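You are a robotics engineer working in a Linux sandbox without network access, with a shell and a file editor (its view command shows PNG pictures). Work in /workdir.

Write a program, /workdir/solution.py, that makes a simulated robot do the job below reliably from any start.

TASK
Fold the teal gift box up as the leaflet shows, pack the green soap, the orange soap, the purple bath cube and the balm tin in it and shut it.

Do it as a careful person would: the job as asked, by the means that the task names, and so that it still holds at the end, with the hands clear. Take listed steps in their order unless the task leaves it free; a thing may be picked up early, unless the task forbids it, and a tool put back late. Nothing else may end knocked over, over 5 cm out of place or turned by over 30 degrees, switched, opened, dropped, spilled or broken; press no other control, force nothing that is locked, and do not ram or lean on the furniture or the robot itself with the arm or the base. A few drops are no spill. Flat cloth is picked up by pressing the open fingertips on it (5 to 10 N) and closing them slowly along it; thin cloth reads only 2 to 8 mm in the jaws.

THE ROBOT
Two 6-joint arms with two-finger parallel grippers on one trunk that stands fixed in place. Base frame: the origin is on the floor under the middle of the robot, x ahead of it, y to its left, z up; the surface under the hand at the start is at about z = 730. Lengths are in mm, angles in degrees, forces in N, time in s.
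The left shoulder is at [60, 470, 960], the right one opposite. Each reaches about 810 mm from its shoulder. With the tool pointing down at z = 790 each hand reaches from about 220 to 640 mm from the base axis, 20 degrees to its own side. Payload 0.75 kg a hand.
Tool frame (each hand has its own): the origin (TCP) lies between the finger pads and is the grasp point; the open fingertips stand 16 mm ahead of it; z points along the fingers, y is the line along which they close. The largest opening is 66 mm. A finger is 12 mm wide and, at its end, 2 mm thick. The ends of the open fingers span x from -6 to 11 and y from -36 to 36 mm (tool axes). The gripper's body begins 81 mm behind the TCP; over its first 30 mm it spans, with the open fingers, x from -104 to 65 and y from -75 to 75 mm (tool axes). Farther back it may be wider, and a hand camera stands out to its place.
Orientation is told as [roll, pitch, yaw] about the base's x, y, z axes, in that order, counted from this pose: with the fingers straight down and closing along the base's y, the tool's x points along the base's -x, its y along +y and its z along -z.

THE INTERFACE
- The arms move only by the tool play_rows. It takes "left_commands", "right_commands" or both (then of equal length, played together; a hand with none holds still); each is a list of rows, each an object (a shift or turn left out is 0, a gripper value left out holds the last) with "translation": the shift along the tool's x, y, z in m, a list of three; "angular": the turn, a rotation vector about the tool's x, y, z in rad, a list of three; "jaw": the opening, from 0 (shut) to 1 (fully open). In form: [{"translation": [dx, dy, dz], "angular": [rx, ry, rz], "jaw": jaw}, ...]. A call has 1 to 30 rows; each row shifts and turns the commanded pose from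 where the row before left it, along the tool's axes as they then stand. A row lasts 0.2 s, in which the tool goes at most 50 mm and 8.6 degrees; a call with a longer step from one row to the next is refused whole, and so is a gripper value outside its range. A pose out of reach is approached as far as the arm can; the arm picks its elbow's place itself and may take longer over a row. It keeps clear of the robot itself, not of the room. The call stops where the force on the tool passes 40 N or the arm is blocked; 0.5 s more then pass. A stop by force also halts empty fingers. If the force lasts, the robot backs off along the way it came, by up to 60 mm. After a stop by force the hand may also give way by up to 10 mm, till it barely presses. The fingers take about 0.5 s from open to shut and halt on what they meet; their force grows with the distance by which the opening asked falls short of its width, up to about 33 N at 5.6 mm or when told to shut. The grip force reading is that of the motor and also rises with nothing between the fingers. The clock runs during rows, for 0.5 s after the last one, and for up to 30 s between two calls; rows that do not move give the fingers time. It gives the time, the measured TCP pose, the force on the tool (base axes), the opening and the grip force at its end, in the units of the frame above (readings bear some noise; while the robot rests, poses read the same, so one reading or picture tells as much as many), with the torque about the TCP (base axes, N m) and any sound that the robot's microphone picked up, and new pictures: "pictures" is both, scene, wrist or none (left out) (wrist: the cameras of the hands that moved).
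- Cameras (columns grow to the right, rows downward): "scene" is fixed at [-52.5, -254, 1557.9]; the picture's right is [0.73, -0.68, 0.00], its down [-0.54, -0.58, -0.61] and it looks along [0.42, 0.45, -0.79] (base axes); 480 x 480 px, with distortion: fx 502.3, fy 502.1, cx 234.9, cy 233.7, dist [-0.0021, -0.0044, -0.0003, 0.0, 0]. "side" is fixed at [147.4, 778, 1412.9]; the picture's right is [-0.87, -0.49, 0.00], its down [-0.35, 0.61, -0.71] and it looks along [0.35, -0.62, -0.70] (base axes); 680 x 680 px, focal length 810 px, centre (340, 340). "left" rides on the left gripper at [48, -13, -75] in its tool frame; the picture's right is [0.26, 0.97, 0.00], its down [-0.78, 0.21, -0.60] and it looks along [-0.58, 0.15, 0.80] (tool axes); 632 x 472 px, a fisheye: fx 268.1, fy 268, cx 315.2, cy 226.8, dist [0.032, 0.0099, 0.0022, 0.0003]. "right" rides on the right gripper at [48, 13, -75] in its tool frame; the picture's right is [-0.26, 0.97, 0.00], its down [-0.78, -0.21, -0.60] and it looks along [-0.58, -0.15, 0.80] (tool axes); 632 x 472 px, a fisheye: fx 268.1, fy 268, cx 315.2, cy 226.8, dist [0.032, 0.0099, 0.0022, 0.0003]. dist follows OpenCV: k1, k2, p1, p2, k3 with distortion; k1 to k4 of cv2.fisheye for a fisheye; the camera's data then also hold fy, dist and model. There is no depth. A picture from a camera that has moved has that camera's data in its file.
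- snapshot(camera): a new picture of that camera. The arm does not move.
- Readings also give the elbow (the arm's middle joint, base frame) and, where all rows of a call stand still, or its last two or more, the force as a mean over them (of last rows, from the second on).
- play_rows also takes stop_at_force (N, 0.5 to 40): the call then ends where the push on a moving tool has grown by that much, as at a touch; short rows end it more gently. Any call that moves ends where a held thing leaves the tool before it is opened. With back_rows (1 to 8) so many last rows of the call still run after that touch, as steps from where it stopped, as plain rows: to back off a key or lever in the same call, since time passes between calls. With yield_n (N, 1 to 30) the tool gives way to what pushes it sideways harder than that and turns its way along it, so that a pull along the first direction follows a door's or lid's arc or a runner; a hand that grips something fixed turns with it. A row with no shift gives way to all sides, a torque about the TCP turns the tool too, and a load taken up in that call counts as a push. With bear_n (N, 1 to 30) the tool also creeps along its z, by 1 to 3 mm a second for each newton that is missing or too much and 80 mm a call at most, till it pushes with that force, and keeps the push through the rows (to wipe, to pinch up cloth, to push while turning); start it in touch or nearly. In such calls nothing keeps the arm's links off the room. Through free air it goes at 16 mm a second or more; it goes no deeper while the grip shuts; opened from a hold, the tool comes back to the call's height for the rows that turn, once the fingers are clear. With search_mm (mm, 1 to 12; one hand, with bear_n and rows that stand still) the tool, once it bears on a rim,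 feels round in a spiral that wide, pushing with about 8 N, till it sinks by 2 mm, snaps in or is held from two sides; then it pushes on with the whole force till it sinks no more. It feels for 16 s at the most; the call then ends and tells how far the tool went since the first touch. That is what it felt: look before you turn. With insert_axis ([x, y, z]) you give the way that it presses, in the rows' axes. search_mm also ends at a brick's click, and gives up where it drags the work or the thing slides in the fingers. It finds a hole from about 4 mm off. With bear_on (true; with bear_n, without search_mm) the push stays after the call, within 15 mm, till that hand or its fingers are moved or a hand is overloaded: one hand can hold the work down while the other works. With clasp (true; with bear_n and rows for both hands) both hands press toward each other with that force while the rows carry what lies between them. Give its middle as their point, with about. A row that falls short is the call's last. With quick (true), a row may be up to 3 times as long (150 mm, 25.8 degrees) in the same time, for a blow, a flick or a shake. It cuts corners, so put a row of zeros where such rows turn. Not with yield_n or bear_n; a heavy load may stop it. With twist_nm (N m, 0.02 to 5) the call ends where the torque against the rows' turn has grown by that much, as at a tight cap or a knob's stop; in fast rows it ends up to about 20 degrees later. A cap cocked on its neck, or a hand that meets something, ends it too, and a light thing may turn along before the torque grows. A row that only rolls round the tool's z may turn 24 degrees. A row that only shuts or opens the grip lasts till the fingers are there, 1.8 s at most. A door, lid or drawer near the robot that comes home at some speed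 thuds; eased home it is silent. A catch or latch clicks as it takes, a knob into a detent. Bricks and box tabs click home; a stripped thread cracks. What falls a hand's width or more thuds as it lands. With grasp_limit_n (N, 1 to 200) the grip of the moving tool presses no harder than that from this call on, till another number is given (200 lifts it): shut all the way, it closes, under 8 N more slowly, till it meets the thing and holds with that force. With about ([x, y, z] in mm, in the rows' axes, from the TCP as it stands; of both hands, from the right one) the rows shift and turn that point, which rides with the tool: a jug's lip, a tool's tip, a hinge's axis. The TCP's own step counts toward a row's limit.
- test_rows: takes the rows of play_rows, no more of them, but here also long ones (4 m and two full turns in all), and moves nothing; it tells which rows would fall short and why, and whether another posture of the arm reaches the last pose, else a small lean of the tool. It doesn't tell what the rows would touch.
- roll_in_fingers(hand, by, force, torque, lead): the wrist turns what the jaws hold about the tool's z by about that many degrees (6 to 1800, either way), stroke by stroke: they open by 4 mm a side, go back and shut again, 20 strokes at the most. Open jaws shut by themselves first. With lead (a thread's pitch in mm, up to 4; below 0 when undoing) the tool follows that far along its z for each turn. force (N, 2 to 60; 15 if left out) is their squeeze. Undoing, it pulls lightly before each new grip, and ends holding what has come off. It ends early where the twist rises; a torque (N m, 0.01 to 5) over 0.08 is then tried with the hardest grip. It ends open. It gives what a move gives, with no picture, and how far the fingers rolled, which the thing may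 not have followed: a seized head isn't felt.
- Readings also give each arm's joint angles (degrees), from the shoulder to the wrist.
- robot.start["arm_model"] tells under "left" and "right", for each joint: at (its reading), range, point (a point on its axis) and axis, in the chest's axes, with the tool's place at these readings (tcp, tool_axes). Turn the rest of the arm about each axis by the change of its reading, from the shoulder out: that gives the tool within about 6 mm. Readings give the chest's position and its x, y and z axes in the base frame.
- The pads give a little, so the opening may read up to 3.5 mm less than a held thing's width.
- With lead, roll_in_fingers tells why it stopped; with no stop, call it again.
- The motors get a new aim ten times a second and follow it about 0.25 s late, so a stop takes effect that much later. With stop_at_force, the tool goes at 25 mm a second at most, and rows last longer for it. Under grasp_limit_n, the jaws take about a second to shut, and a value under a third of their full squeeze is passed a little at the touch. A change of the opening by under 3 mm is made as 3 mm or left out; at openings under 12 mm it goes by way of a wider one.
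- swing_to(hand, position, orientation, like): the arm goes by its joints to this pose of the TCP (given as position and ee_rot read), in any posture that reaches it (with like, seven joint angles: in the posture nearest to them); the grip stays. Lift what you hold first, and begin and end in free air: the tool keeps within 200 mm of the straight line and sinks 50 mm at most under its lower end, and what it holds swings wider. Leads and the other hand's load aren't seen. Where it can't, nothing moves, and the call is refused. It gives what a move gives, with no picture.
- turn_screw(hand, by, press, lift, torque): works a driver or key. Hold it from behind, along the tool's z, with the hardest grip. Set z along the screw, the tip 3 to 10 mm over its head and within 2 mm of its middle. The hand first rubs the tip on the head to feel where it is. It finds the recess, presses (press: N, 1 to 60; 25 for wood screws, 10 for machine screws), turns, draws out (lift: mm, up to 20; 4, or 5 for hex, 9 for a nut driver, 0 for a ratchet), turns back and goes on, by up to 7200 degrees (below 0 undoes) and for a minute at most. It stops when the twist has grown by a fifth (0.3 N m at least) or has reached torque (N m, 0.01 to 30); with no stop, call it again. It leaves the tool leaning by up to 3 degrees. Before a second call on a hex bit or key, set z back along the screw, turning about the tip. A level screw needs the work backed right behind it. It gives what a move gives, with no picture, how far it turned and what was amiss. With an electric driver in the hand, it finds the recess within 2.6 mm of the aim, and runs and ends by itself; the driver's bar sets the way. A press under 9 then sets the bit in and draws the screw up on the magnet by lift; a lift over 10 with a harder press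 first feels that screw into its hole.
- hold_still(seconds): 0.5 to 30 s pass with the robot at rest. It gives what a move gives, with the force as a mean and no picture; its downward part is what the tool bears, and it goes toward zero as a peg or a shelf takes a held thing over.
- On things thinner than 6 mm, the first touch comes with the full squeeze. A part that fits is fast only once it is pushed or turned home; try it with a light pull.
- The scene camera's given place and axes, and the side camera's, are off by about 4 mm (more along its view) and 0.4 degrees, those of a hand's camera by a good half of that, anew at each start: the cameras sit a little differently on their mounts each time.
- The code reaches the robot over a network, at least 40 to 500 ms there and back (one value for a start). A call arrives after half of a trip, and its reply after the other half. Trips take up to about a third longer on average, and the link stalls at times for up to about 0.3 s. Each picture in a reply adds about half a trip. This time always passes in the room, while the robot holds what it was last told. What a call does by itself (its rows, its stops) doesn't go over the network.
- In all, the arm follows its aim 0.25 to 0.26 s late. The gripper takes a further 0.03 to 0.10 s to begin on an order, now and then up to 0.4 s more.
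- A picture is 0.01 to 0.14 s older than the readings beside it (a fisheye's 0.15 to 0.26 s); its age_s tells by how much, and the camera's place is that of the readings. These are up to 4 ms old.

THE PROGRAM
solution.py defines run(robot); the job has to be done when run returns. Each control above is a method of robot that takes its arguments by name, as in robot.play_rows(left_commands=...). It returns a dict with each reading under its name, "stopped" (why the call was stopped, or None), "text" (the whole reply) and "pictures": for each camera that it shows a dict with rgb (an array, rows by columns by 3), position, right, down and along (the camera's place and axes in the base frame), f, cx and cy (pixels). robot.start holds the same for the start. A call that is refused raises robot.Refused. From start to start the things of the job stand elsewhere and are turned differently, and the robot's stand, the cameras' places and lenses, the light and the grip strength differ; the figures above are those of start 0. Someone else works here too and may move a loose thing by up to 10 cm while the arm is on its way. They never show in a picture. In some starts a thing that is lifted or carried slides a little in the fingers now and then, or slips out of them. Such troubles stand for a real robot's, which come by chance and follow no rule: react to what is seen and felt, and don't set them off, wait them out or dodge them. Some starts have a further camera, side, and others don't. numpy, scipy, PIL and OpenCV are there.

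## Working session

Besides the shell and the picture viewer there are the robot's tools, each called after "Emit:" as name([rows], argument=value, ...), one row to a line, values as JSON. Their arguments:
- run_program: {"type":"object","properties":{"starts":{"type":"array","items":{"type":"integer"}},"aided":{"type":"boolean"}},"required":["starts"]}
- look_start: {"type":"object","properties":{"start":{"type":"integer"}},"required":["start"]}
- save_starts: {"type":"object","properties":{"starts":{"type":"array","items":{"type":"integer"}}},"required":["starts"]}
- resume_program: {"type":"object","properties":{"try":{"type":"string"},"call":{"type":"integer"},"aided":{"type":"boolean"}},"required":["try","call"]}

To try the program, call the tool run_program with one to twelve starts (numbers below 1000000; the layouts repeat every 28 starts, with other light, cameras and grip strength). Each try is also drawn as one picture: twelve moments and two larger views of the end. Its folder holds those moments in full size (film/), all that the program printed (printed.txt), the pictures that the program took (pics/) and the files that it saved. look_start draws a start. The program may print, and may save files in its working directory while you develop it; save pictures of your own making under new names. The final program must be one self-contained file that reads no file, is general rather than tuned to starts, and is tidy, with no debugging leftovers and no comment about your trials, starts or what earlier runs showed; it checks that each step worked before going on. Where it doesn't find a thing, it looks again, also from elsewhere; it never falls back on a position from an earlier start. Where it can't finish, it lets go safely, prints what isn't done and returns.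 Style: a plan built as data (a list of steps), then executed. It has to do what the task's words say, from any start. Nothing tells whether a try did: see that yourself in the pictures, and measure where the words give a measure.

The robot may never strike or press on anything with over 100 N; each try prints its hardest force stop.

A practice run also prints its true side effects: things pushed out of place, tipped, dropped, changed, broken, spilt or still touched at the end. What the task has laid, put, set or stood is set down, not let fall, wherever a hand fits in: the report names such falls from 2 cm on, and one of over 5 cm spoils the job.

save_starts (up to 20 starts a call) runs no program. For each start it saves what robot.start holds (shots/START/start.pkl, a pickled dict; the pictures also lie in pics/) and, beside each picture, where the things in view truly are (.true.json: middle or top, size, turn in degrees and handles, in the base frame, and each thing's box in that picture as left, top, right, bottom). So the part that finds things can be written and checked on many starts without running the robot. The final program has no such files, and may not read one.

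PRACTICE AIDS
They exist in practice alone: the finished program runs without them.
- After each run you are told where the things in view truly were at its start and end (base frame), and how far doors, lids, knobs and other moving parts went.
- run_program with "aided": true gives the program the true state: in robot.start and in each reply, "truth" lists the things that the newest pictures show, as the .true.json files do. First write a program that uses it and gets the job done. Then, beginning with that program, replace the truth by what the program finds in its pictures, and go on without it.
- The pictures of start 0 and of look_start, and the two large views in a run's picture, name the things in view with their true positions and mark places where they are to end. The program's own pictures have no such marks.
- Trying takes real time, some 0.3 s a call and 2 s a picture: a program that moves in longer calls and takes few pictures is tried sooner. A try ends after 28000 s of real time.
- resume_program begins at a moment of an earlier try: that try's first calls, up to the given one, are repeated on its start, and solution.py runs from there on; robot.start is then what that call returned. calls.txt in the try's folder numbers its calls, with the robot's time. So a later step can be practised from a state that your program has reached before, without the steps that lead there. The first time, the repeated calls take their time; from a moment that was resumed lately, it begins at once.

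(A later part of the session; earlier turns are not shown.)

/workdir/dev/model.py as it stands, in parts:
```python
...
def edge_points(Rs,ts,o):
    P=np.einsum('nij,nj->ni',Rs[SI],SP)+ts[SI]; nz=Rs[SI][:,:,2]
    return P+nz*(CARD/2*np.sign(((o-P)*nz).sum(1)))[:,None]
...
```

```bash
mkdir -p /workdir/src; cd /workdir/src
cat > a_geometry.py <<'E'
import cv2
import numpy as np
from scipy.spatial.transform import Rotation

X, Y, Z = np.eye(3)
TABLE = 730.0
HANDS = ("left", "right")


def vec(*values):
    return np.array(values, float)


def norm(v):
    return np.linalg.norm(v, axis=-1)


def shift(x=0.0, y=0.0, z=0.0):
    pose = np.eye(4)
    pose[:3, 3] = x, y, z
    return pose


def turn(axis, degrees=None, about=None):
    """Rotation about an axis through a point; with no angle, the axis is a rotation vector in degrees."""
    size = float(np.linalg.norm(axis))
    pose = np.eye(4)
    if size < 1e-12:
        return pose
    x, y, z = np.asarray(axis, float) / size
    angle = np.radians(size if degrees is None else degrees)
    cross = np.array([[0, -z, y], [z, 0, -x], [-y, x, 0]])
    pose[:3, :3] += np.sin(angle) * cross + (1 - np.cos(angle)) * cross @ cross
    if about is not None:
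        pose[:3, 3] = about - pose[:3, :3] @ about
    return pose


def frame(axes, origin):
    """Pose from three nearly orthogonal axes and an origin."""
    u, _, v = np.linalg.svd(np.array(axes, float).T)
    pose = shift(*origin)
    pose[:3, :3] = u @ v
    return pose


def inverse(pose):
    out = np.eye(4)
    out[:3, :3] = pose[:3, :3].T
    out[:3, 3] = -pose[:3, :3].T @ pose[:3, 3]
    return out


def apply(pose, points):
    return np.asarray(points, float) @ pose[:3, :3].T + pose[:3, 3]


def difference(a, b):
    """Shift (mm) and rotation vector (degrees) that take pose a to pose b."""
    return b[:3, 3] - a[:3, 3], Rotation.from_matrix(b[:3, :3] @ a[:3, :3].T).as_rotvec(degrees=True)


def displaced(pose, move, spin=(0, 0, 0)):
    return shift(*move) @ turn(spin, about=pose[:3, 3]) @ pose


def line(a, b, step=30.0, swing=6.0):
    """Evenly spaced poses after a, up to b."""
    move, spin = difference(a, b)
    count = int(np.ceil(max(norm(move) / step, norm(spin) / swing, 1e-6)))
    return [displaced(a, move * k / count, spin * k / count) for k in range(1, count + 1)]


def steps(first, last, size):
    """Evenly spaced values after first, up to last."""
    return np.linspace(first, last, int(np.ceil(max(abs(last - first) / size, 1e-6))) + 1)[1:]


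def wrap(degrees):
    return (degrees + 180.0) % 360.0 - 180.0


DOWN = turn(Y, 180)
TIP = shift(3.5, 0, 16)
JOINTS = [0, 1, 3, 4, 5, 6]


class Chain:
    """Kinematics of one arm, from joint angles in degrees to the frame between the fingertips."""

    def __init__(self, model, chest):
        self.at = vec(*model["at"])[JOINTS]
        self.points = np.array(model["point"])[JOINTS] + chest
        self.axes = np.array(model["axis"])[JOINTS]
        self.axes /= norm(self.axes)[:, None]
        self.limits = np.array(model["range"])[JOINTS]
        self.tip = frame(model["tool_axes"], model["tcp"] + chest) @ TIP
        self.shoulder = self.points[1]

    def forward(self, q):
        pose, points, axes = np.eye(4), [], []
        for point, axis, angle in zip(self.points, self.axes, q - self.at):
            points.append(apply(pose, point))
            axes.append(pose[:3, :3] @ axis)
            pose = pose @ turn(axis, angle, point)
        return pose @ self.tip, np.array(points), np.array(axes)

    def solve(self, goal, q=None):
        """Joint angles for a pose, near q or in the ordinary posture, and what is left of the distance."""
        fresh = q is None
        q = self.seed(goal) if fresh else q.copy()
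        for _ in range(25):
            pose, points, axes = self.forward(q)
            move, spin = difference(pose, goal)
            error = np.r_[move, 3.5 * spin]
            if norm(error) < 0.02:
                break
            slope = np.hstack([np.radians(np.cross(axes, pose[:3, 3] - points)), 3.5 * axes]).T
            change = np.linalg.solve(slope.T @ slope + 0.006 * np.eye(6), slope.T @ error)
            q += change * min(1.0, 25.0 / np.abs(change).max())
        if fresh:
            q[5] = wrap(q[5])
        return q, norm(error)

    def seed(self, goal):
        q = vec(self.at[0], 35, 85, 0, 60, 0)
        now = self.forward(q)[0][:3, 3] - self.shoulder
        wanted = apply(goal, (0, 0, -216)) - self.shoulder
        q[0] += self.axes[0, 2] * wrap(np.degrees(np.arctan2(wanted[1], wanted[0]) - np.arctan2(now[1], now[0])))
        pose, _, axes = self.forward(q)
        q[5] = np.degrees(np.arctan2(np.cross(pose[:3, 0], goal[:3, 0]) @ axes[5], pose[:3, 0] @ goal[:3, 0]))
        return q

    def margin(self, q):
        """Degrees left before the nearest joint limit or the wrist's straight posture."""
        return min((q - self.limits[:, 0]).min(), (self.limits[:, 1] - q).min(), q[4] - 10, q[2] - 16)
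E
cat > b_blank.py <<'E'
CARD = 1.5


def mirrored(outline):
    return [(-x, y) for x, y in outline][::-1]


def symmetric(outline):
    return outline + mirrored(outline)


SIDE = [(91, -57.2), (145, -57.2), (145, 57.2), (91, 57.2)]
BACK_EAR = [(93.7, 57.2), (143.5, 57.2), (143.5, 96), (133.5, 116.3), (93.7, 116.3)]
FRONT_EAR = [(x, -y) for x, y in BACK_EAR][::-1]
WING = [(87.3, 119), (96, 120.5), (105, 126.3), (115, 137), (125, 152.3), (134.5, 170.5), (134.5, 202.5), (87.3, 220.5)]

# The blank laid flat, seen from its inside: x along the base, y toward the lid.
# Each panel has its parent, a point on its crease, the crease's axis and its outline.
PANELS = {
    "base": (None, (0, 0), (1, 0), symmetric([(91, -59.6), (91, 59.6)])),
    "right side": ("base", (91, 0), (0, -1), SIDE),
    "left side": ("base", (-91, 0), (0, 1), mirrored(SIDE)),
    "right front ear": ("right side", (118, -57.2), (-1, 0), FRONT_EAR),
    "left front ear": ("left side", (-118, -57.2), (-1, 0), mirrored(FRONT_EAR)),
    "right back ear": ("right side", (118, 57.2), (1, 0), BACK_EAR),
    "left back ear": ("left side", (-118, 57.2), (1, 0), mirrored(BACK_EAR)),
    "front wall": ("base", (0, -59.6), (-1, 0), symmetric([(91.5, -113.5), (91.5, -59.6)])),
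    "wall top": ("front wall", (0, -113.5), (-1, 0), symmetric([(89, -118.4), (89, -113.5)])),
    "inner wall": ("wall top", (0, -118.4), (-1, 0), symmetric([(86, -171.5), (88.7, -118.4)])),
    "back wall": ("base", (0, 59.6), (1, 0), symmetric([(91, 59.6), (91, 113.5)])),
    "lid": ("back wall", (0, 113.5), (1, 0), symmetric([(87.3, 113.5), (87.3, 225.2)])),
    "lid flap": ("lid", (0, 225.2), (1, 0), symmetric([(83, 225.2), (72, 272)])),
    "right lid wing": ("lid", (87.3, 186.5), (0, -1), WING),
    "left lid wing": ("lid", (-87.3, 186.5), (0, 1), mirrored(WING)),
}
NAMES = list(PANELS)
INDEX = {name: i for i, name in enumerate(NAMES)}
PARENT = [INDEX.get(PANELS[name][0]) for name in NAMES]
# A crease's frame has x along the crease, y toward the panel and z out of the parent's inside face.
CREASE = [frame([(*axis, 0), (-axis[1], axis[0], 0), Z], (*point, 0)) for _, point, axis, _ in PANELS.values()]


def carried_by():
    """For each panel, which creases move it."""
    table = np.eye(len(NAMES), dtype=bool)
    for i in range(1, len(NAMES)):
        table[i] |= table[PARENT[i]]
    return table[:, 1:]


def borders():
    """Per panel its bounding lines; and points along all outlines, with their outward normals and panels."""
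    lines = np.zeros((len(NAMES), 8, 3))
    lines[:, :, 2] = -1e3
    points, normals, owners = [], [], []
    for i, name in enumerate(NAMES):
        outline = np.array(PANELS[name][3], float)
        for j, (a, b) in enumerate(zip(outline, np.roll(outline, -1, 0))):
            normal = vec(b[1] - a[1], a[0] - b[0]) / norm(b - a)
            lines[i, j] = *normal, -normal @ a
            count = max(1, int(norm(b - a) / 5))
            for k in range(count):
                x, y = a + (b - a) * (k + 0.5) / count
                if y < -171 and 30 < abs(x) < 71:
                    if not 37 < abs(x) < 64:
                        continue
                    y -= 2.3
                points.append((x, y, 0))
                normals.append((*normal, 0))
                owners.append(i)
    return lines, np.array(points), np.array(normals), np.array(owners)


CARRIED = carried_by()
BOUNDS, EDGE_POINTS, EDGE_NORMALS, EDGE_OWNERS = borders()


def placed_panels(base, angles):
    """For each panel, the pose that takes flat coordinates to the room."""
    poses = [base]
    for i in range(1, len(NAMES)):
        poses.append(poses[PARENT[i]] @ turn(CREASE[i][:3, 0], angles[i - 1], CREASE[i][:3, 3]))
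    return np.array(poses)


def cast(poses, origin, rays, grow=0.0):
    """How far along each ray each panel is met; infinite where it is missed."""
    start = np.einsum("pji,pj->pi", poses[:, :3, :3], origin - poses[:, :3, 3])
    way = rays @ poses[:, :3, :3]
    depth = -start[:, None, 2] / np.where(np.abs(way[..., 2]) < 1e-9, 1e-9, way[..., 2])
    hit = start[:, None, :2] + depth[..., None] * way[..., :2]
    outside = (hit @ BOUNDS[:, :, :2].transpose(0, 2, 1) + BOUNDS[:, None, :, 2]).max(2)
    return np.where((outside < grow) & (depth > 0), depth, np.inf)
E
cat > c_picture.py <<'E'
class Picture:
    """One picture with its lens; the camera's frame has x to the right, y down and z along the view."""

    def __init__(self, data):
        self.pose = frame([data["right"], data["down"], data["along"]], data["position"])
        self.focus = vec(data["f"], data.get("fy", data["f"]))
        self.centre = vec(data["cx"], data["cy"])
        self.fisheye = data.get("model") == "fisheye"
        dist = list(data.get("dist") or [0.0] * 5)
        self.radial = dist[:4] if self.fisheye else [dist[0], dist[1], dist[4], 0.0]
        self.rgb = np.asarray(data["rgb"], np.float32)
        red, cyan = self.rgb[..., 0], self.rgb[..., 1:].mean(2)
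        self.cyan = cyan - red
        self.teal = self.cyan / (red + cyan + 20)
        self.bright = self.rgb.max(2)

    def stretch(self, radius):
        square = np.minimum(radius * radius, 3.0)
        a, b, c, d = self.radial
        return 1 + square * (a + square * (b + square * (c + square * d)))

    def pixels(self, points):
        off = norm(points[..., :2]) + 1e-9
        radius = np.arctan2(off, points[..., 2]) if self.fisheye else off / np.maximum(points[..., 2], 1.0)
        return points[..., :2] * (radius * self.stretch(radius) / off)[..., None] * self.focus + self.centre

    def rays(self, pixels):
        flat = (pixels - self.centre) / self.focus
        seen = norm(flat) + 1e-9
        radius = seen
        for _ in range(5):
            radius = seen / self.stretch(radius)
        angle = radius if self.fisheye else np.arctan(radius)
        return np.concatenate([flat * (np.sin(angle) / seen)[..., None], np.cos(angle)[..., None]], -1)

    def shows(self, points, border=4):
        pixels = self.pixels(points)
        size = vec(*self.bright.shape[::-1])
        return (pixels > border).all(-1) & (pixels < size - border).all(-1) & (points[..., 2] > 0.15 * norm(points))


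def sample(image, pixels):
    grid = pixels.reshape(-1, pixels.shape[-2], 2).astype(np.float32)
    found = cv2.remap(image, grid[..., 0], grid[..., 1], cv2.INTER_LINEAR, borderValue=0)
    return found.reshape(pixels.shape[:-1] + image.shape[2:])


def across(picture, points, along, outward):
    """Where edge points are seen, and the edges' outward normals in the picture."""
    pixels = picture.pixels(points)
    tangent = picture.pixels(points + 0.3 * along) - pixels
    normal = tangent[:, ::-1] * (1, -1) / (norm(tangent)[:, None] + 1e-9)
    side = ((picture.pixels(points + 0.3 * outward) - pixels) * normal).sum(1)
    return pixels, normal * np.where(side < 0, -1, 1)[:, None]


def step_place(profiles, index, half):
    """Offset, in samples, of the step in each profile from the given index."""
    part = profiles[np.arange(len(profiles))[:, None], index[:, None] + np.arange(-half, half + 1)]
    rise = part[:, :1] - part[:, -1:]
    share = (part - part[:, -1:]) / np.where(np.abs(rise) < 1, 1, rise)
    return np.clip(share, 0, 1).sum(1) - 0.5 - half


def fit_mount(picture, mount, width):
    """Corrects a hand camera's place from the outline of the dark fingers; gives it with the number of matches."""
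    points, along, middles = [], [], []
    for sign in (1, -1):
        for a, b, count in (((4.8, 0, 0), (-4.8, 0, 0), 4), ((-4.8, 0, 0), (-28.1, 6.3, -66), 10),
                            ((4.8, 2.66, 0), (10.25, 13.1, -26), 8)):
            a, b = ((vec(*end) + Y * width / 2) * (1, sign, 1) for end in (a, b))
            for share in np.linspace(0.2, 0.8, count) if count == 4 else np.linspace(0.06, 0.95, count):
                points.append(a + share * (b - a))
                along.append((b - a) / norm(b - a))
                middles.append((-0.5, sign * (width / 2 + 3), -16))
    axes, given = mount[:3, :3], mount[:3, 3]
    points, along, middles, place = np.array(points), np.array(along), np.array(middles), given
    for span in (16, 12, 6, 3):
        pixels, normal = across(picture, (points - place) @ axes, along @ axes, (points - middles) @ axes)
        offsets = np.arange(-span - 2, span + 2.01, 0.5)
        bright = sample(picture.bright, pixels[:, None] + offsets[:, None] * normal[:, None])
        i = np.arange(4, len(offsets) - 4)
        score = np.where((bright[:, i - 4] < 70) & (bright[:, i + 4] > 90), bright[:, i + 1] - bright[:, i - 1], 0)
        score = score * np.exp(-0.5 * (offsets[i] / span) ** 2)
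        best, found = score.argmax(1) + 4, score.max(1) > 10
        target = pixels + normal * (offsets[best] + 0.5 * step_place(bright, best, 4))[:, None]
        for _ in range(4):
            miss, *moved = (((picture.pixels((points - place - 0.01 * way) @ axes) - target) * normal).sum(1)
                            for way in (0 * X, X, Y, Z))
            slope = (np.array(moved) - miss).T / 0.01
            weight = found / ((span / 6) ** 2 + miss ** 2)
            place = place - np.linalg.solve(slope.T @ (slope * weight[:, None]) + np.eye(3) / 6,
                                            slope.T @ (weight * miss) + (place - given) / 6)
    return frame(axes.T, place), int((found & (np.abs(miss) < 0.6)).sum())
E
cat > d_world.py <<'E'
BOX, ANGLES = slice(0, 3), slice(3, 17)
ARM = {"left": slice(17, 34), "right": slice(34, 51)}
ARM_SPREAD = vec(0.8, 0.8, 1, 3, 3, 3, 2, 2, 2, 0.2, 0.2, 0.8, 0.8, 0.8, 0.25, 0.25, 0.25)


def screws(axes, points):
    """Velocity fields of turns by one degree."""
    return np.radians(np.hstack([axes, np.cross(points, axes)]))


SLIDES = np.hstack([np.zeros((3, 3)), np.eye(3)])


class World:
    """A Kalman filter over the box's place, its creases and the errors of the arms' readings.

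    An arm's error consists of six joint offsets, a shift and a tilt of its foot, and a passing rest.
    """

    def __init__(self, chains):
        self.chains = chains
        self.x = np.zeros(51)
        self.cov = np.diag(np.r_[15, 15, 3, np.full(14, 0.2), ARM_SPREAD, ARM_SPREAD] ** 2)

    def box(self):
        return shift(self.x[0], self.x[1], TABLE + CARD / 2) @ turn(Z, self.x[2])

    def panels(self):
        return placed_panels(self.box(), self.x[ANGLES])

    def angle(self, panel):
        return self.x[2 + INDEX[panel]]

    def spread(self, panel):
        return np.sqrt(np.diag(self.cov))[2 + INDEX[panel]]

    def crease(self, panel):
        return self.panels()[PARENT[INDEX[panel]]] @ CREASE[INDEX[panel]]

    def expect(self, panel, angle, spread):
        i = 2 + INDEX[panel]
        self.cov[i, :] = self.cov[:, i] = 0
        self.x[i], self.cov[i, i] = angle, spread ** 2

    def loosen(self, mm, degrees):
        self.cov[BOX, BOX] += np.diag([mm, mm, degrees]) ** 2

    def arm_moved(self, hand, degrees):
        keep = np.exp(-degrees / 40)
        rest = slice(ARM[hand].start + 11, ARM[hand].stop)
        self.x[rest] *= keep
        self.cov[rest, :] *= keep
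        self.cov[:, rest] *= keep
        self.cov[rest, rest] += np.diag(ARM_SPREAD[11:] ** 2) * (1 - keep ** 2)

    def foot(self, hand):
        error = self.x[ARM[hand]]
        return shift(*error[6:9]) @ turn((*error[9:11], 0), about=self.chains[hand].shoulder)

    def tip(self, hand, q):
        """Where the fingertips truly are at these joint readings."""
        error = self.x[ARM[hand]]
        return displaced(self.foot(hand) @ self.chains[hand].forward(q + error[:6])[0], error[11:14], error[14:])

    def joints(self, hand, pose, q=None):
        error = self.x[ARM[hand]]
        plain = inverse(self.foot(hand)) @ displaced(pose, -error[11:14], -error[14:])
        q, miss = self.chains[hand].solve(plain, None if q is None else q + error[:6])
        return q - error[:6], miss

    def slopes(self, hand, q, points, owners, gradient):
        """How each edge point's offset in the picture changes with the state."""
        poses = self.panels()
        creases = np.array([poses[PARENT[i]] @ CREASE[i] for i in range(1, len(NAMES))])
        tip, joints, axes = self.chains[hand].forward(q)
        wrench = np.hstack([np.cross(points, gradient), gradient])
        slopes = np.zeros((len(points), len(self.x)))
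        slopes[:, BOX] = wrench @ np.vstack([SLIDES[:2], screws(Z, poses[0, :3, 3])]).T
        slopes[:, ANGLES] = wrench @ screws(creases[:, :3, 0], creases[:, :3, 3]).T * CARRIED[owners]
        slopes[:, ARM[hand]] = -wrench @ np.vstack([screws(axes, joints), SLIDES, screws(np.eye(3)[:2], joints[1]),
                                                    SLIDES, screws(np.eye(3), tip[:3, 3])]).T
        return slopes

    def edges(self, camera):
        """Outline points on the faces turned to the camera, with their directions and outward normals."""
        poses = self.panels()[EDGE_OWNERS]
        axes = poses[:, :3, :3]
        points = np.einsum("nij,nj->ni", axes, EDGE_POINTS) + poses[:, :3, 3]
        outward, face = np.einsum("nij,nj->ni", axes, EDGE_NORMALS), axes[:, :, 2]
        points += face * (CARD / 2 * np.sign(((camera[:3, 3] - points) * face).sum(1)))[:, None]
        return points, np.cross(face, outward), outward

    def match(self, picture, camera, span):
        """Outline points that stand against the background, and where the picture shows them."""
        points, along, outward = self.edges(camera)
        axes = camera[:3, :3]
        local = (points - camera[:3, 3]) @ axes
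        pixels, normal = across(picture, local, along @ axes, outward @ axes)
        k = np.flatnonzero(picture.shows(local))
        for off in (3.0, 6.0):
            rays = picture.rays(pixels[k] + off * normal[k]) @ axes.T
            k = k[np.isinf(cast(self.panels(), camera[:3, 3], rays)).all(0)]
        if not len(k):
            return k, pixels[k], normal[k]
        offsets = np.arange(-span - 3, span + 3.01, 0.5)
        track = pixels[k, None] + offsets[:, None] * normal[k, None]
        teal, cyan, bright = (sample(image, track) for image in (picture.teal, picture.cyan, picture.bright))
        i = np.arange(6, len(offsets) - 6)
        good = (teal[:, i - 6] + teal[:, i - 4] > 0.16) & (teal[:, i + 6] + teal[:, i + 4] < -0.04) & (bright[:, i + 6] > 60)
        score = np.where(good, (cyan[:, i - 1] - cyan[:, i + 1]) * np.exp(-0.5 * (offsets[i] / (span + 1)) ** 2), 0)
        best, found = score.argmax(1) + 6, score.max(1) > 2
        target = pixels[k] + normal[k] * (offsets[best] + 0.5 * step_place(cyan, best, 5))[:, None]
        return k[found], target[found], normal[k][found]

    def observe(self, hand, q, mount, picture, spans=(30, 20, 12, 6, 3, 3)):
        """Fits the state to a hand camera's picture; gives the number of outline points that agree."""
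        prior, knowledge = self.x.copy(), np.linalg.inv(self.cov)
        for span in spans:
            k, target, normal = self.match(picture, self.tip(hand, q) @ mount, span)
            if len(k) < 12:
                self.x = prior
                return 0
            for _ in range(2):
                camera = self.tip(hand, q) @ mount
                points = self.edges(camera)[0][k]
                miss, *moved = (((picture.pixels(apply(inverse(camera), points + 0.05 * way)) - target) * normal).sum(1)
                                for way in (0 * X, X, Y, Z))
                slopes = self.slopes(hand, q, points, EDGE_OWNERS[k], (np.array(moved) - miss).T / 0.05)
                weight = 0.2 / (max(0.7, span / 4) ** 2 + miss ** 2)
                total = knowledge + slopes.T @ (slopes * weight[:, None])
                self.x = self.x - np.linalg.solve(total, slopes.T @ (weight * miss) + knowledge @ (self.x - prior))
        self.cov = np.linalg.inv(total)
        return int((np.abs(miss) < 1.2).sum())
E
cat > e_motion.py <<'E'
OPEN = 66.0
FRICTION = vec(0.22, 0.95, 0.55, 0.25, 0.35, 0.3)


class Failed(Exception):
    """A step could not be done."""


class Arm:
    """One arm's readings and the command that it was last given."""

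    def __init__(self, name, start):
        self.name = name
        self.chain = Chain(start["arm_model"][name], vec(*start["chest position"]))
        self.read(start)
        self.forget()
        self.band, self.bias, self.jaw = FRICTION.copy(), np.zeros(6), self.width
        self.mount = self.given_mount = inverse(self.reading) @ Picture(start["pictures"][name]).pose
        self.mount_matches = 30

    def read(self, reply):
        def value(key):
            return np.array(reply[f"{self.name}_{key}"], float)

        tool = shift(*value("position"))
        tool[:3, :3] = Rotation.from_euler("xyz", value("ee_rot"), degrees=True).as_matrix()
        self.reading = tool @ DOWN @ TIP
        self.q = self.chain.solve(self.reading, value("joint angles")[JOINTS])[0]
        self.width, self.grip, self.force = float(value("width")), float(value("grip_force")), value("contact_force")

    def forget(self):
        """After a stop the robot goes on from where the arm is."""
        self.command, self.aim, self.way = self.reading, self.q.copy(), np.zeros(6)

    def row(self, q, jaw):
        """The row that brings the joints to q, leading each by its friction."""
        self.way = np.clip(self.way + (q - self.aim) / 0.08, -1, 1)
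        self.aim = q
        wanted = self.chain.forward(q + self.way * self.band + self.bias)[0] @ inverse(TIP)
        last = self.command @ inverse(TIP)
        move, spin = difference(last, wanted)
        share = min(1.0, 49.0 / (norm(move) + 1e-9), 8.5 / (norm(spin) + 1e-9))
        self.command = displaced(last, share * move, share * spin) @ TIP
        row = {"translation": list(share * move @ last[:3, :3] / 1000),
               "angular": list(np.radians(share * spin @ last[:3, :3]))}
        if jaw is not None and jaw != self.jaw:
            row["jaw"], self.jaw = float(np.clip(jaw / OPEN, 0, 1)), jaw
        return row

    def learn(self):
        error = np.where(np.abs(self.way) > 0.9, self.aim - self.q, 0)
        self.bias += 0.2 * error
        self.band = np.clip(self.band + 0.1 * error * self.way, 0.5 * FRICTION, 1.6 * FRICTION)


class Rig:
    """The robot with what is known about the room."""

    def __init__(self, robot):
        self.robot = robot
        self.arms = {hand: Arm(hand, robot.start) for hand in HANDS}
        self.world = World({hand: arm.chain for hand, arm in self.arms.items()})
        self.reply = robot.start
        for hand in HANDS:
            self.check_mount(hand, Picture(robot.start["pictures"][hand]))

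    def check_mount(self, hand, picture):
        arm = self.arms[hand]
        if arm.width > OPEN - 1 and arm.mount_matches < 44:
            mount, matches = fit_mount(picture, arm.given_mount, arm.width)
            if matches > arm.mount_matches:
                arm.mount, arm.mount_matches = mount, matches

    def tip(self, hand):
        return self.world.tip(hand, self.arms[hand].q)

    def goal(self, hand):
        return self.world.tip(hand, self.arms[hand].aim)

    def call(self, tool, **arguments):
        self.reply = getattr(self.robot, tool)(**arguments)
        for hand, arm in self.arms.items():
            before = arm.q
            arm.read(self.reply)
            self.world.arm_moved(hand, norm(arm.q - before))
        return self.reply

    def play(self, hand, postures, jaw=None, hold=0, **options):
        """Runs through joint postures; tells whether the run ended without a stop."""
        arm = self.arms[hand]
        jaws = list(jaw) if np.ndim(jaw) else [jaw] * len(postures)
        rows = list(zip(postures, jaws))
        rows += rows[-1:] * hold
        for first in range(0, len(rows), 30):
            commands = [arm.row(q, opening) for q, opening in rows[first:first + 30]]
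            reply = self.call("play_rows", **{hand + "_commands": commands}, **options)
            if reply["stopped"] or any("out of reach" in key for key in reply):
                arm.forget()
                return False
        return True

    def postures(self, hand, poses, q=None):
        """Joint postures along poses, or None where one is out of reach."""
        found = []
        for pose in poses:
            q, miss = self.world.joints(hand, pose, q)
            if miss > 0.5 or self.arms[hand].chain.margin(q) < 1.2:
                return None
            found.append(q)
        return found

    def follow(self, hand, poses, **options):
        postures = self.postures(hand, poses, self.arms[hand].aim)
        if postures is None:
            raise Failed(f"a pose is out of the {hand} arm's reach")
        return self.play(hand, postures, **options)

    def move(self, hand, pose, step=30.0, swing=6.0, **options):
        return self.follow(hand, line(self.goal(hand), pose, step, swing), **options)

    def grip(self, hand, jaw, force=200, hold=2):
        return self.play(hand, [self.arms[hand].aim], jaw=jaw, hold=hold, grasp_limit_n=force)

    def sweep(self, hand, start, end):
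        """Joint postures straight from one to another, spaced to fit the rows' limits."""
        chain = self.arms[hand].chain
        count = int(np.abs(end - start).max() / 8) + 1
        while True:
            postures = [start + (end - start) * k / count for k in range(count + 1)]
            poses = [chain.forward(q)[0] for q in postures]
            if all(norm(move) < 42 and norm(spin) < 8 for move, spin in map(difference, poses, poses[1:])):
                return postures[1:]
            count += 1 + count // 10

    def travel(self, hand, pose, height=TABLE + 90, jaw=None):
        """Goes up to a height, over to a place above the pose and down to it."""
        here = self.goal(hand)
        rise = self.postures(hand, line(here, shift(z=max(0, height - here[2, 3])) @ here), self.arms[hand].aim)
        fall = self.postures(hand, [pose] + line(pose, shift(z=max(0, height - pose[2, 3])) @ pose))
        if rise is None or fall is None:
            raise Failed(f"a pose is out of the {hand} arm's reach")
        postures = rise + self.sweep(hand, rise[-1], fall[-1]) + fall[::-1]
        done = self.play(hand, postures, jaw=[None] * len(rise) + [jaw] * (len(postures) - len(rise)))
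        self.arms[hand].learn()
        return done

    def look(self, hand):
        arm = self.arms[hand]
        picture = Picture(self.call("snapshot", camera=hand)["pictures"][hand])
        self.check_mount(hand, picture)
        return self.world.observe(hand, arm.q, arm.mount, picture)

    def settle(self, hand, target, within=1.0, tries=4, looks=1):
        """Brings the tips to target(), which is worked out anew after each look."""
        arm = self.arms[hand]
        for attempt in range(tries):
            self.move(hand, target(), step=15)
            if attempt < looks:
                self.look(hand)
            move, spin = difference(self.tip(hand), target())
            if norm(move) < within and norm(spin) < 0.6 * within:
                return True
            arm.bias += 0.6 * (arm.aim - arm.q)
        return False
E
cat > /workdir/dev/lib.py <<'E'
"""dev loader: the src modules in one namespace, plus logging, truth and resume"""
import glob, pickle, os, sys, time
for _f in sorted(glob.glob('/workdir/src/[a-y]_*.py')): exec(compile(open(_f).read(),_f,'exec'),globals())
np.set_printoptions(precision=1,suppress=True,linewidth=200)
SHORT={n:''.join(w[0] for w in n.split()) for n in NAMES}; SHORT.update({'lid':'lid','lid flap':'flap'})
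def rel(g,T,F=None):
    M=inverse(g.world.box() if F is None else F)@T
    return f"{M[:3,3]} {Rotation.from_matrix(M[:3,:3]@DOWN[:3,:3].T).as_euler('xyz',degrees=True)}"
class Dev(Rig):
    inject=True; loud=False
    def __init__(s,robot,state=None):
        if state:
            s.__dict__.update(pickle.load(open(state,'rb'))); s.robot=robot; s.reply=robot.start; s.seen=[]; print('resumed',s.calls); return
        s.calls=0; s.true={}; s.seen=[]; s.fresh={}
        Rig.__init__(s,robot); s.take(robot.start)
    def take(s,l):
        s.fresh={}
        for t in l.get('truth') or []:
            if t['name']=='teal gift box': s.fresh['box']=(t['centre'],t['yaw'],t['tilt'])
            elif 'now' in t: s.fresh[t['name'][14:]]=t['now']
            elif 'centre' in t: s.fresh[t['name']]=(t['centre'],t['yaw'],t['tilt'])
        s.true.update(s.fresh)
    def angles(s): return ' '.join(f'{SHORT[n]}={s.true[n]:.0f}' if n in s.fresh else f'({SHORT[n]}={s.true[n]:.0f})' for n in NAMES if abs(s.true.get(n,0))>.6)+f" box{s.true.get('box')}"
    def call(s,tool,**k):
        l=Rig.call(s,tool,**k); s.calls+=1
        if l.get('pictures'): s.take(l)
        odd={k:v for k,v in l.items() if 'reach' in k or 'short' in k or 'sound' in k or 'heard' in k}
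        if l['stopped'] or odd: print('!!',s.calls,l['stopped'],odd)
        return l
    def say(s,tag,hand='left',F=None,cam='side'):
        if cam: s.call('snapshot',camera=cam if cam in s.robot.start['pictures'] or cam!='side' else 'side')
        a=s.arms[hand]; R=(s.world.box() if F is None else F)[:3,:3]
        print(f"{s.calls} t{s.reply['time']:.0f} {tag}: {rel(s,s.tip(hand),F)} err{(s.tip(hand)-s.goal(hand))[:3,3]@R} F{(a.force@R).round(0)} w{a.width} g{a.grip} | {s.angles()}")
    def look(s,hand):
        arm=s.arms[hand]; data=s.call('snapshot',camera=hand)['pictures'][hand]; pic=Picture(data); s.check_mount(hand,pic)
        s.seen.append(dict(call=s.calls,hand=hand,q=arm.q.copy(),mount=arm.mount,data=data,x=s.world.x.copy(),cov=s.world.cov.copy(),true=dict(s.true),fresh=dict(s.fresh),width=arm.width))
        if s.inject:
            for n in NAMES:
                if n in s.fresh: s.world.expect(n,s.fresh[n],.2)
        n=s.world.observe(hand,arm.q,arm.mount,pic); s.seen[-1]['post']=s.world.x.copy()
        if s.loud or n<25: print('  look',s.calls,hand,n,s.world.x[:3],s.true.get('box'))
        return n
    def save(s,tag):
        pickle.dump({k:v for k,v in s.__dict__.items() if k not in('robot','reply','seen')},open(f'state_{tag}.pkl','wb')); print('## saved',tag,'call',s.calls)
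    def dump(s): pickle.dump((s.world.chains,s.seen),open('seen.pkl','wb'))
    def place_from_truth(s):
        c,yaw,_=s.true['box']; s.world.x[:3]=c[0],c[1],yaw
def state(run,tag): return glob.glob(f'/workdir/runs/{run}*/state_{tag}.pkl')[0]
E
cd /workdir/dev; python3 - <<'E'
from lib import *
out,st,Rb,pb=pickle.load(open('../runs/011_start23/data.pkl','rb'))
class R: start=st
g=Dev(R); g.place_from_truth(); w=g.world
last={h:g.arms[h].q for h in HANDS}
for h,q,p,Rr,side,aim,pic,wd in out[:12]+out[36:44]:
    q=np.degrees(q); w.arm_moved(h,norm(q-last[h])); last[h]=q; a=g.arms[h]
    T0=inverse(w.box())@w.tip(h,q); t=time.time(); n=w.observe(h,q,a.mount,Picture(pic)); T1=inverse(w.box())@w.tip(h,q)
    q2,e=w.joints(h,w.tip(h,q))
    print(h,n,*difference(T0,T1),w.x[:3],round(time.time()-t,2),np.abs(q2-q).max().round(2),np.abs(w.x[ANGLES]).max().round(2))
print(w.x[17:34],w.x[34:])
E
```

```text
Traceback (most recent call last):
  File "<stdin>", line 4, in <module>
  File "/workdir/dev/lib.py", line 15, in __init__
    Rig.__init__(s,robot); s.take(robot.start)
    ~~~~~~~~~~~~^^^^^^^^^
  File "/workdir/src/e_motion.py", line 61, in __init__
    self.arms = {hand: Arm(hand, robot.start) for hand in HANDS}
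                       ~~~^^^^^^^^^^^^^^^^^^^
  File "/workdir/src/e_motion.py", line 18, in __init__
    self.mount = self.given_mount = inverse(self.reading) @ Picture(start["pictures"][name]).pose
                                                            ~~~~~~~^^^^^^^^^^^^^^^^^^^^^^^^^
  File "/workdir/src/c_picture.py", line 9, in __init__
    dist = list(data.get("dist") or [0.0] * 5)
                ^^^^^^^^^^^^^^^^^^^^^^^^^^^^^
ValueError: The truth value of an array with more than one element is ambiguous. Use a.any() or a.all()
```

```bash
cd /workdir/dev; sed -i 's/dist = list(data.get("dist") or \[0.0\] \* 5)/dist = np.zeros(5) if data.get("dist") is None else data["dist"]/' ../src/c_picture.py; cat > t1.py <<'E'
from lib import *
out,st,Rb,pb=pickle.load(open('../runs/011_start23/data.pkl','rb'))
class R: start=st
g=Dev(R); g.place_from_truth(); w=g.world
last={h:g.arms[h].q for h in HANDS}
for h,q,p,Rr,side,aim,pic,wd in out[:12]+out[36:44]:
    q=np.degrees(q); w.arm_moved(h,norm(q-last[h])); last[h]=q; a=g.arms[h]
    T0=inverse(w.box())@w.tip(h,q); t=time.time(); n=w.observe(h,q,a.mount,Picture(pic)); T1=inverse(w.box())@w.tip(h,q)
    q2,e=w.joints(h,w.tip(h,q))
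    print(h,n,*difference(T0,T1),w.x[:3],round(time.time()-t,2),np.abs(q2-q).max().round(2),np.abs(w.x[ANGLES]).max().round(2))
print(w.x[17:34],w.x[34:])
E
python3 t1.py
```

```text
left 175 [ 0.7 -4.2 -0.9] [-0.5 -2.6  3.5] [375.7 105.4 -27.7] 0.07 0.0 0.05
left 154 [-3.4  0.7 -0.1] [-0.2  0.1 -0.1] [377.5 104.9 -26.5] 0.07 0.0 0.06
left 151 [-0.9  0.4  0.1] [-0.1 -0.1  0.2] [378.1 104.3 -26.4] 0.07 0.0 0.07
left 199 [ 0.7 -0.5 -0.1] [ 0.2 -0.  -0.2] [377.8 104.7 -26.4] 0.08 0.0 0.06
left 156 [0.6 0.9 0.5] [ 0.2 -0.1  0.1] [377.6 104.7 -26.4] 0.07 0.0 0.09
left 143 [ 0.1 -0.2  0.5] [-0.2 -0.   0. ] [377.8 104.6 -26.3] 0.07 0.0 0.1
left 43 [ 0.7 -0.  -0.3] [-0. -0. -0.] [377.7 104.7 -26.3] 0.07 0.0 0.1
left 196 [ 0.4 -1.1  0.1] [-0.1 -0.1  0.1] [377.5 104.9 -26.3] 0.07 0.0 0.1
left 96 [-0.3  0.9 -0.5] [ 0.3 -0.   0. ] [377.8 104.6 -26.4] 0.06 0.0 0.11
left 207 [-0.9  0.2 -0.5] [-0.   0.1  0.3] [378.4 104.2 -26.5] 0.07 0.0 0.12
left 75 [ 0.   0.4 -0.4] [ 0.1  0.  -0.1] [378.4 104.3 -26.5] 0.07 0.0 0.13
left 187 [ 0.  -0.8  0.1] [-0.  -0.1  0.1] [378.3 104.4 -26.5] 0.07 0.0 0.14
right 127 [11.3 -0.  -3.8] [-1.6 -4.4  1.9] [375.5 101.3 -26.9] 0.07 0.0 0.15
right 165 [-0.4  1.9 -1. ] [-0.2 -0.6  0.4] [376.8 101.  -26.7] 0.07 0.0 0.15
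right 149 [ 0.2  1.2 -0.8] [ 0.2 -0.4  0.2] [377.1 101.  -26.7] 0.07 0.0 0.16
right 80 [-0.5  0.1 -0.2] [-0.1  0.2  0.2] [377.1 100.9 -26.7] 0.06 0.01 0.19
right 100 [-0.1  0.6 -0.1] [0.  0.1 0.2] [376.7 100.8 -26.7] 0.07 0.0 0.2
right 204 [-0.4  0.1 -0.2] [-0.   0.1 -0.2] [376.7 100.8 -26.7] 0.07 0.0 0.21
right 156 [ 0.5 -0.9 -0.1] [-0.1 -0.2 -0.1] [376.5 100.7 -26.8] 0.07 0.0 0.22
right 93 [-0.1 -0.4 -0.2] [-0.2  0.1  0. ] [376.4 100.8 -26.8] 0.07 0.0 0.23
[ 0.4 -0.   0.1  1.1 -2.8  2.1 -0.  -1.7 -1.3 -0.  -0.1 -0.3 -0.6  0.1 -0.  -0.   0.1] [ 0.6  0.5 -0.4 -4.8  0.8 -1.  -0.1  1.8  0.2 -0.1 -0.1 -0.2 -0.2 -0.1 -0.1  0.2  0. ]
```

```bash
cd /workdir; cat > dev/skills0.py <<'E'
from lib import *
L='left'
LENGTH={n:max(apply(inverse(CREASE[INDEX[n]]),(x,y,0))[1] for x,y in PANELS[n][3]) for n in NAMES}
def over(s,y,z,tilt=0,flip=0,pitch=0): return shift(s,y,z)@turn(X,tilt)@turn(Y,pitch)@turn(Z,180*flip)@DOWN
def inner_at(s,y,z,w,tilt=0,flip=0,pitch=0): return shift(s,y,z)@turn(X,tilt)@shift(0,w/2,0)@turn(Y,pitch)@turn(Z,180*flip)@DOWN
def pick_flip(g,h,F,poses):
    best=[]
    for flip in(0,1):
        qs=g.postures(h,[F@p for p in poses(flip)])
        if qs is not None: best.append((np.abs(qs[0]-g.arms[h].aim).sum()+np.abs(qs[0][5])*.5,flip))
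    if not best: raise Failed('no flip')
    return min(best)[1]
def lever(g,panel,roll,s=0,length=None,press=6,squeeze=18,back=7,flip=None,h=L,trace=False,top=None):
    w=g.world; th=w.angle(panel); Ln=length or LENGTH[panel]
    ye=Ln*np.cos(np.radians(th)); ze=Ln*np.sin(np.radians(th)); flat=ze<2.5
    tilt=-1.3 if flat else 2.5
    touch=ye+back-.095*ze; op=min(OPEN,touch+(5 if flat else 7))
    if flip is None: flip=pick_flip(g,h,w.crease(panel),lambda f:[inner_at(s,-back,0,op,a,f) for a in(0,roll/2,roll)])
    g.travel(h,w.crease(panel)@inner_at(s,-back,(top or ze)+25,op,tilt,flip),jaw=op); g.look(h)
    ok=g.settle(h,lambda:w.crease(panel)@inner_at(s,-back,5,op,tilt,flip))
    F=w.crease(panel); g.say(f'{panel} above {ok} flip{flip}',h,F,None)
    P=inner_at(s,-back,.75-press,op,tilt,flip)
    g.move(h,F@P,step=4)
    if trace: g.say('pressed',h,F)
    g.play(h,[g.arms[h].aim],jaw=touch-9,hold=4,grasp_limit_n=squeeze)
    g.say('squeezed',h,F,'side' if trace else None)
    c=vec(0,-back+(op-touch)/2,.75-press)
    if trace:
        for a0,a1 in((0,roll/4),(roll/4,roll/2),(roll/2,roll)):
            g.follow(h,[F@turn(X,a,c)@P for a in steps(a0,a1,4)]); g.say(f'rolled {a1}',h,F)
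    else:
        g.follow(h,[F@turn(X,a,c)@P for a in steps(0,roll,4)]); g.say(f'rolled {roll}',h,F)
    Q=turn(X,roll,c)@P
    g.follow(h,[F@shift(0,0,press-2)@Q],jaw=OPEN,hold=2,grasp_limit_n=200)
    g.move(h,F@shift(0,-10,ze+45)@turn(X,-roll/2,c)@Q); w.loosen(6,2); g.call('snapshot',camera='side')
    if panel in g.fresh: w.expect(panel,g.fresh[panel],.2)
    g.look(h); g.say('released',h,F,None)
def bend(g,panel,to,s=0,flip=None,h=L,trace=False,squeeze=200,rest=None):
    w=g.world; th=w.angle(panel); Ln=LENGTH[panel]
    ye=Ln*np.cos(np.radians(th)); ze=Ln*np.sin(np.radians(th)); z0=max(3,ze-38)
    yi=z0/np.tan(np.radians(th)); lo,hi=min(yi,ye)-7,max(yi,ye)+7; op=max(hi-lo,24); mid=(lo+hi)/2
    depth=ze-z0; tilt=to-90+5
    if flip is None: flip=pick_flip(g,h,w.crease(panel),lambda f:[over(s,0,10,a,f) for a in(0,tilt/2,tilt)])
    g.travel(h,w.crease(panel)@over(s,mid,ze+25,0,flip),jaw=op); g.look(h)
    ok=g.settle(h,lambda:w.crease(panel)@over(s,mid,z0,0,flip),within=2)
    F=w.crease(panel); g.say(f'{panel} astride {ok} flip{flip}',h,F,None)
    path=[];jaws=[]
    for a in steps(th,85,6):
        e=Ln*vec(0,np.cos(np.radians(a)),np.sin(np.radians(a))); gap=depth/np.tan(np.radians(a))
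        path.append(F@over(s,e[1]-gap/2,e[2]-depth,0,flip)); jaws.append(max(0,gap-3))
    e=ye-(ye-yi)/2
    g.follow(h,[F@over(s,e,z0,0,flip)],jaw=max(0,ye-yi-3),hold=2,grasp_limit_n=squeeze)
    if trace: g.say('wedged',h,F)
    g.follow(h,path,jaw=jaws); P=over(s,0,Ln-depth-1,0,flip); g.move(h,F@P,jaw=0,hold=2)
    g.say('pinched',h,F)
    g.follow(h,[F@turn(X,a)@P for a in steps(0,tilt,5)]); g.say('bent',h,F)
    g.follow(h,[F@turn(X,a)@P for a in steps(tilt,to-24-90,7)]); 
    if trace: g.say('back',h,F)
    g.grip(h,24); g.move(h,F@shift(0,0,60)@turn(X,to-24-90)@P); g.grip(h,OPEN); w.loosen(6,2); g.call('snapshot',camera='side')
    if panel in g.fresh: w.expect(panel,g.fresh[panel],.2)
    g.look(h); g.say('released',h,F,None)
def begin(g):
    g.place_from_truth(); w=g.world
    b=g.arms['right']; q=b.q.copy(); q[0]-=25; g.play('right',g.sweep('right',b.q,q))
    for p,yaw,t in(((0,40,170),90,0),((-30,0,120),0,15),((30,100,120),-90,-15)):
        g.travel(L,w.box()@shift(*p)@turn(Z,yaw)@turn(X,t)@DOWN); g.look(L)
E
cat > solution.py <<'E'
import sys; sys.path.insert(0,'/workdir/dev')
from skills0 import *
def run(robot):
    g=Dev(robot); w=g.world
    try:
        begin(g); g.save('a')
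        for panel in('right side','left side'):
            for i in range(4):
                if w.angle(panel)<28: lever(g,panel,40,trace=panel=='right side')
            g.save(panel[0]+'1')
            if w.angle(panel)>=28: bend(g,panel,110,trace=True)
            g.save(panel[0]+'2')
    finally: g.dump()
E
```

```text
(no output)
```

Emit:
run_program(starts=[19], aided=true)

```text
start 19: the program crashed; ended at 6 s after 3 calls; force stops 0; side effects: none; picture: runs/012_start19/film.png
truly, at the start (base frame, mm): teal gift box middle [380.0, 225.0, 731.0], turned -8.0 degrees; green soap middle [463.0, -88.0, 747.0], turned -146.0 degrees; teal gift box inside top [380.0, 226.0, 732.0], turned -8.0 degrees; orange soap middle [346.0, -58.0, 747.0], turned -153.0 degrees; purple bath cube middle [388.0, -131.0, 747.0], turned -144.0 degrees; balm tin middle [421.0, -15.0, 747.0], turned -150.0 degrees; teal gift box front wall middle [368.0, 139.0, 731.0], turned to -0.0 degrees (shut 90.0, open 0.0); teal gift box wall top middle [364.0, 110.0, 731.0], turned to -0.0 degrees (shut 90.0, open 0.0); teal gift box inner wall middle [360.0, 81.0, 731.0], turned to 0.0 degrees (shut 90.0, open 0.0); teal gift box right front ear middle [485.0, 123.0, 731.0], turned to -0.0 degrees (shut 90.0, open 0.0); teal gift box right side middle [497.0, 209.0, 731.0], turned to -0.0 degrees (shut 90.0, open 0.0); teal gift box left front ear middle [251.0, 155.0, 731.0], turned to -0.0 degrees (shut 90.0, open 0.0); teal gift box left side middle [263.0, 241.0, 731.0], turned to -0.0 degrees (shut 90.0, open 0.0); teal gift box back wall middle [392.0, 311.0, 731.0], turned to -0.0 degrees (shut 90.0, open 0.0); bamboo soap board middle [404.0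, -73.0, 734.0], turned -150.0 degrees; teal gift box right back ear middle [508.0, 294.0, 731.0], turned to 0.0 degrees (shut 90.0, open 0.0)
truly, at the end (base frame, mm): teal gift box middle [380.0, 225.0, 731.0], turned -8.0 degrees; green soap middle [463.0, -88.0, 747.0], turned -146.0 degrees; teal gift box inside top [380.0, 226.0, 732.0], turned -8.0 degrees; orange soap middle [346.0, -58.0, 747.0], turned -153.0 degrees; purple bath cube middle [388.0, -131.0, 747.0], turned -144.0 degrees; balm tin middle [421.0, -15.0, 747.0], turned -150.0 degrees; teal gift box back wall middle [392.0, 311.0, 731.0], turned to -0.0 degrees (shut 90.0, open 0.0); teal gift box left side middle [263.0, 241.0, 731.0], turned to -0.0 degrees (shut 90.0, open 0.0); teal gift box left back ear middle [275.0, 326.0, 731.0], turned to 0.0 degrees (shut 90.0, open 0.0); teal gift box right side middle [497.0, 209.0, 731.0], turned to -0.0 degrees (shut 90.0, open 0.0); teal gift box right back ear middle [508.0, 294.0, 731.0], turned to 0.0 degrees (shut 90.0, open 0.0); teal gift box front wall middle [368.0, 139.0, 731.0], turned to -0.0 degrees (shut 90.0, open 0.0); teal gift box lid middle [403.0, 393.0, 731.0], turned to -0.0 degrees (shut 90.0, open 0.0); teal gift box wall top middle [364.0, 110.0, 731.0], turned to -0.0 degrees (shut 90.0, open 0.0); teal gift box left lid wing middle [297.0, 411.0, 731.0], turned to 0.0 degrees (shut 90.0, open 0.0); teal gift box right lid wing middle [510.0, 382.0, 731.0], turned to 0.0 degrees (shut 90.0, open 0.0)
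truly, parts that move: teal gift box front wall turns from 90 (shut) to 0 (open) degrees: -0 at the start, -0 to -0 on the way, -0 at the end; teal gift box wall top turns from 90 (shut) to 0 (open) degrees: -0 at the start, -0 to -0 on the way, -0 at the end; teal gift box inner wall turns from 90 (shut) to 0 (open) degrees: 0 at the start, 0 to 0 on the way, 0 at the end; teal gift box right front ear turns from 90 (shut) to 0 (open) degrees: -0 at the start, -0 to -0 on the way, -0 at the end; teal gift box right side turns from 90 (shut) to 0 (open) degrees: -0 at the start, -0 to -0 on the way, -0 at the end; teal gift box left front ear turns from 90 (shut) to 0 (open) degrees: -0 at the start, -0 to -0 on the way, -0 at the end; teal gift box left side turns from 90 (shut) to 0 (open) degrees: -0 at the start, -0 to -0 on the way, -0 at the end; teal gift box back wall turns from 90 (shut) to 0 (open) degrees: -0 at the start, -0 to -0 on the way, -0 at the end
Traceback (most recent call last):
  File "solution.py", line 6, in run
    begin(g); g.save('a')
    ~~~~~^^^
  File "/workdir/dev/skills0.py", line 66, in begin
    g.travel(L,w.box()@shift(*p)@turn(Z,yaw)@turn(X,t)@DOWN); g.look(L)
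                                                              ~~~~~~^^^
  File "/workdir/dev/lib.py", line 35, in look
    arm=s.arms[hand]; data=s.call('snapshot',camera=hand)['pictures'][hand]; pic=Picture(data); s.check_mount(hand,pic)
                           ~~~~~~^^^^^^^^^^^^^^^^^^^^^^^^
  File "/workdir/dev/lib.py", line 25, in call
    l=Rig.call(s,tool,**k); s.calls+=1
  File "/workdir/src/e_motion.py", line 84, in call
    arm.read(self.reply)
    ~~~~~~~~^^^^^^^^^^^^
  File "/workdir/src/e_motion.py", line 25, in read
    tool = shift(*value("position"))
                  ~~~~~^^^^^^^^^^^^
  File "/workdir/src/e_motion.py", line 23, in value
    return np.array(reply[f"{self.name}_{key}"], float)
                    ~~~~~^^^^^^^^^^^^^^^^^^^^^^
KeyError: 'left_position'
```

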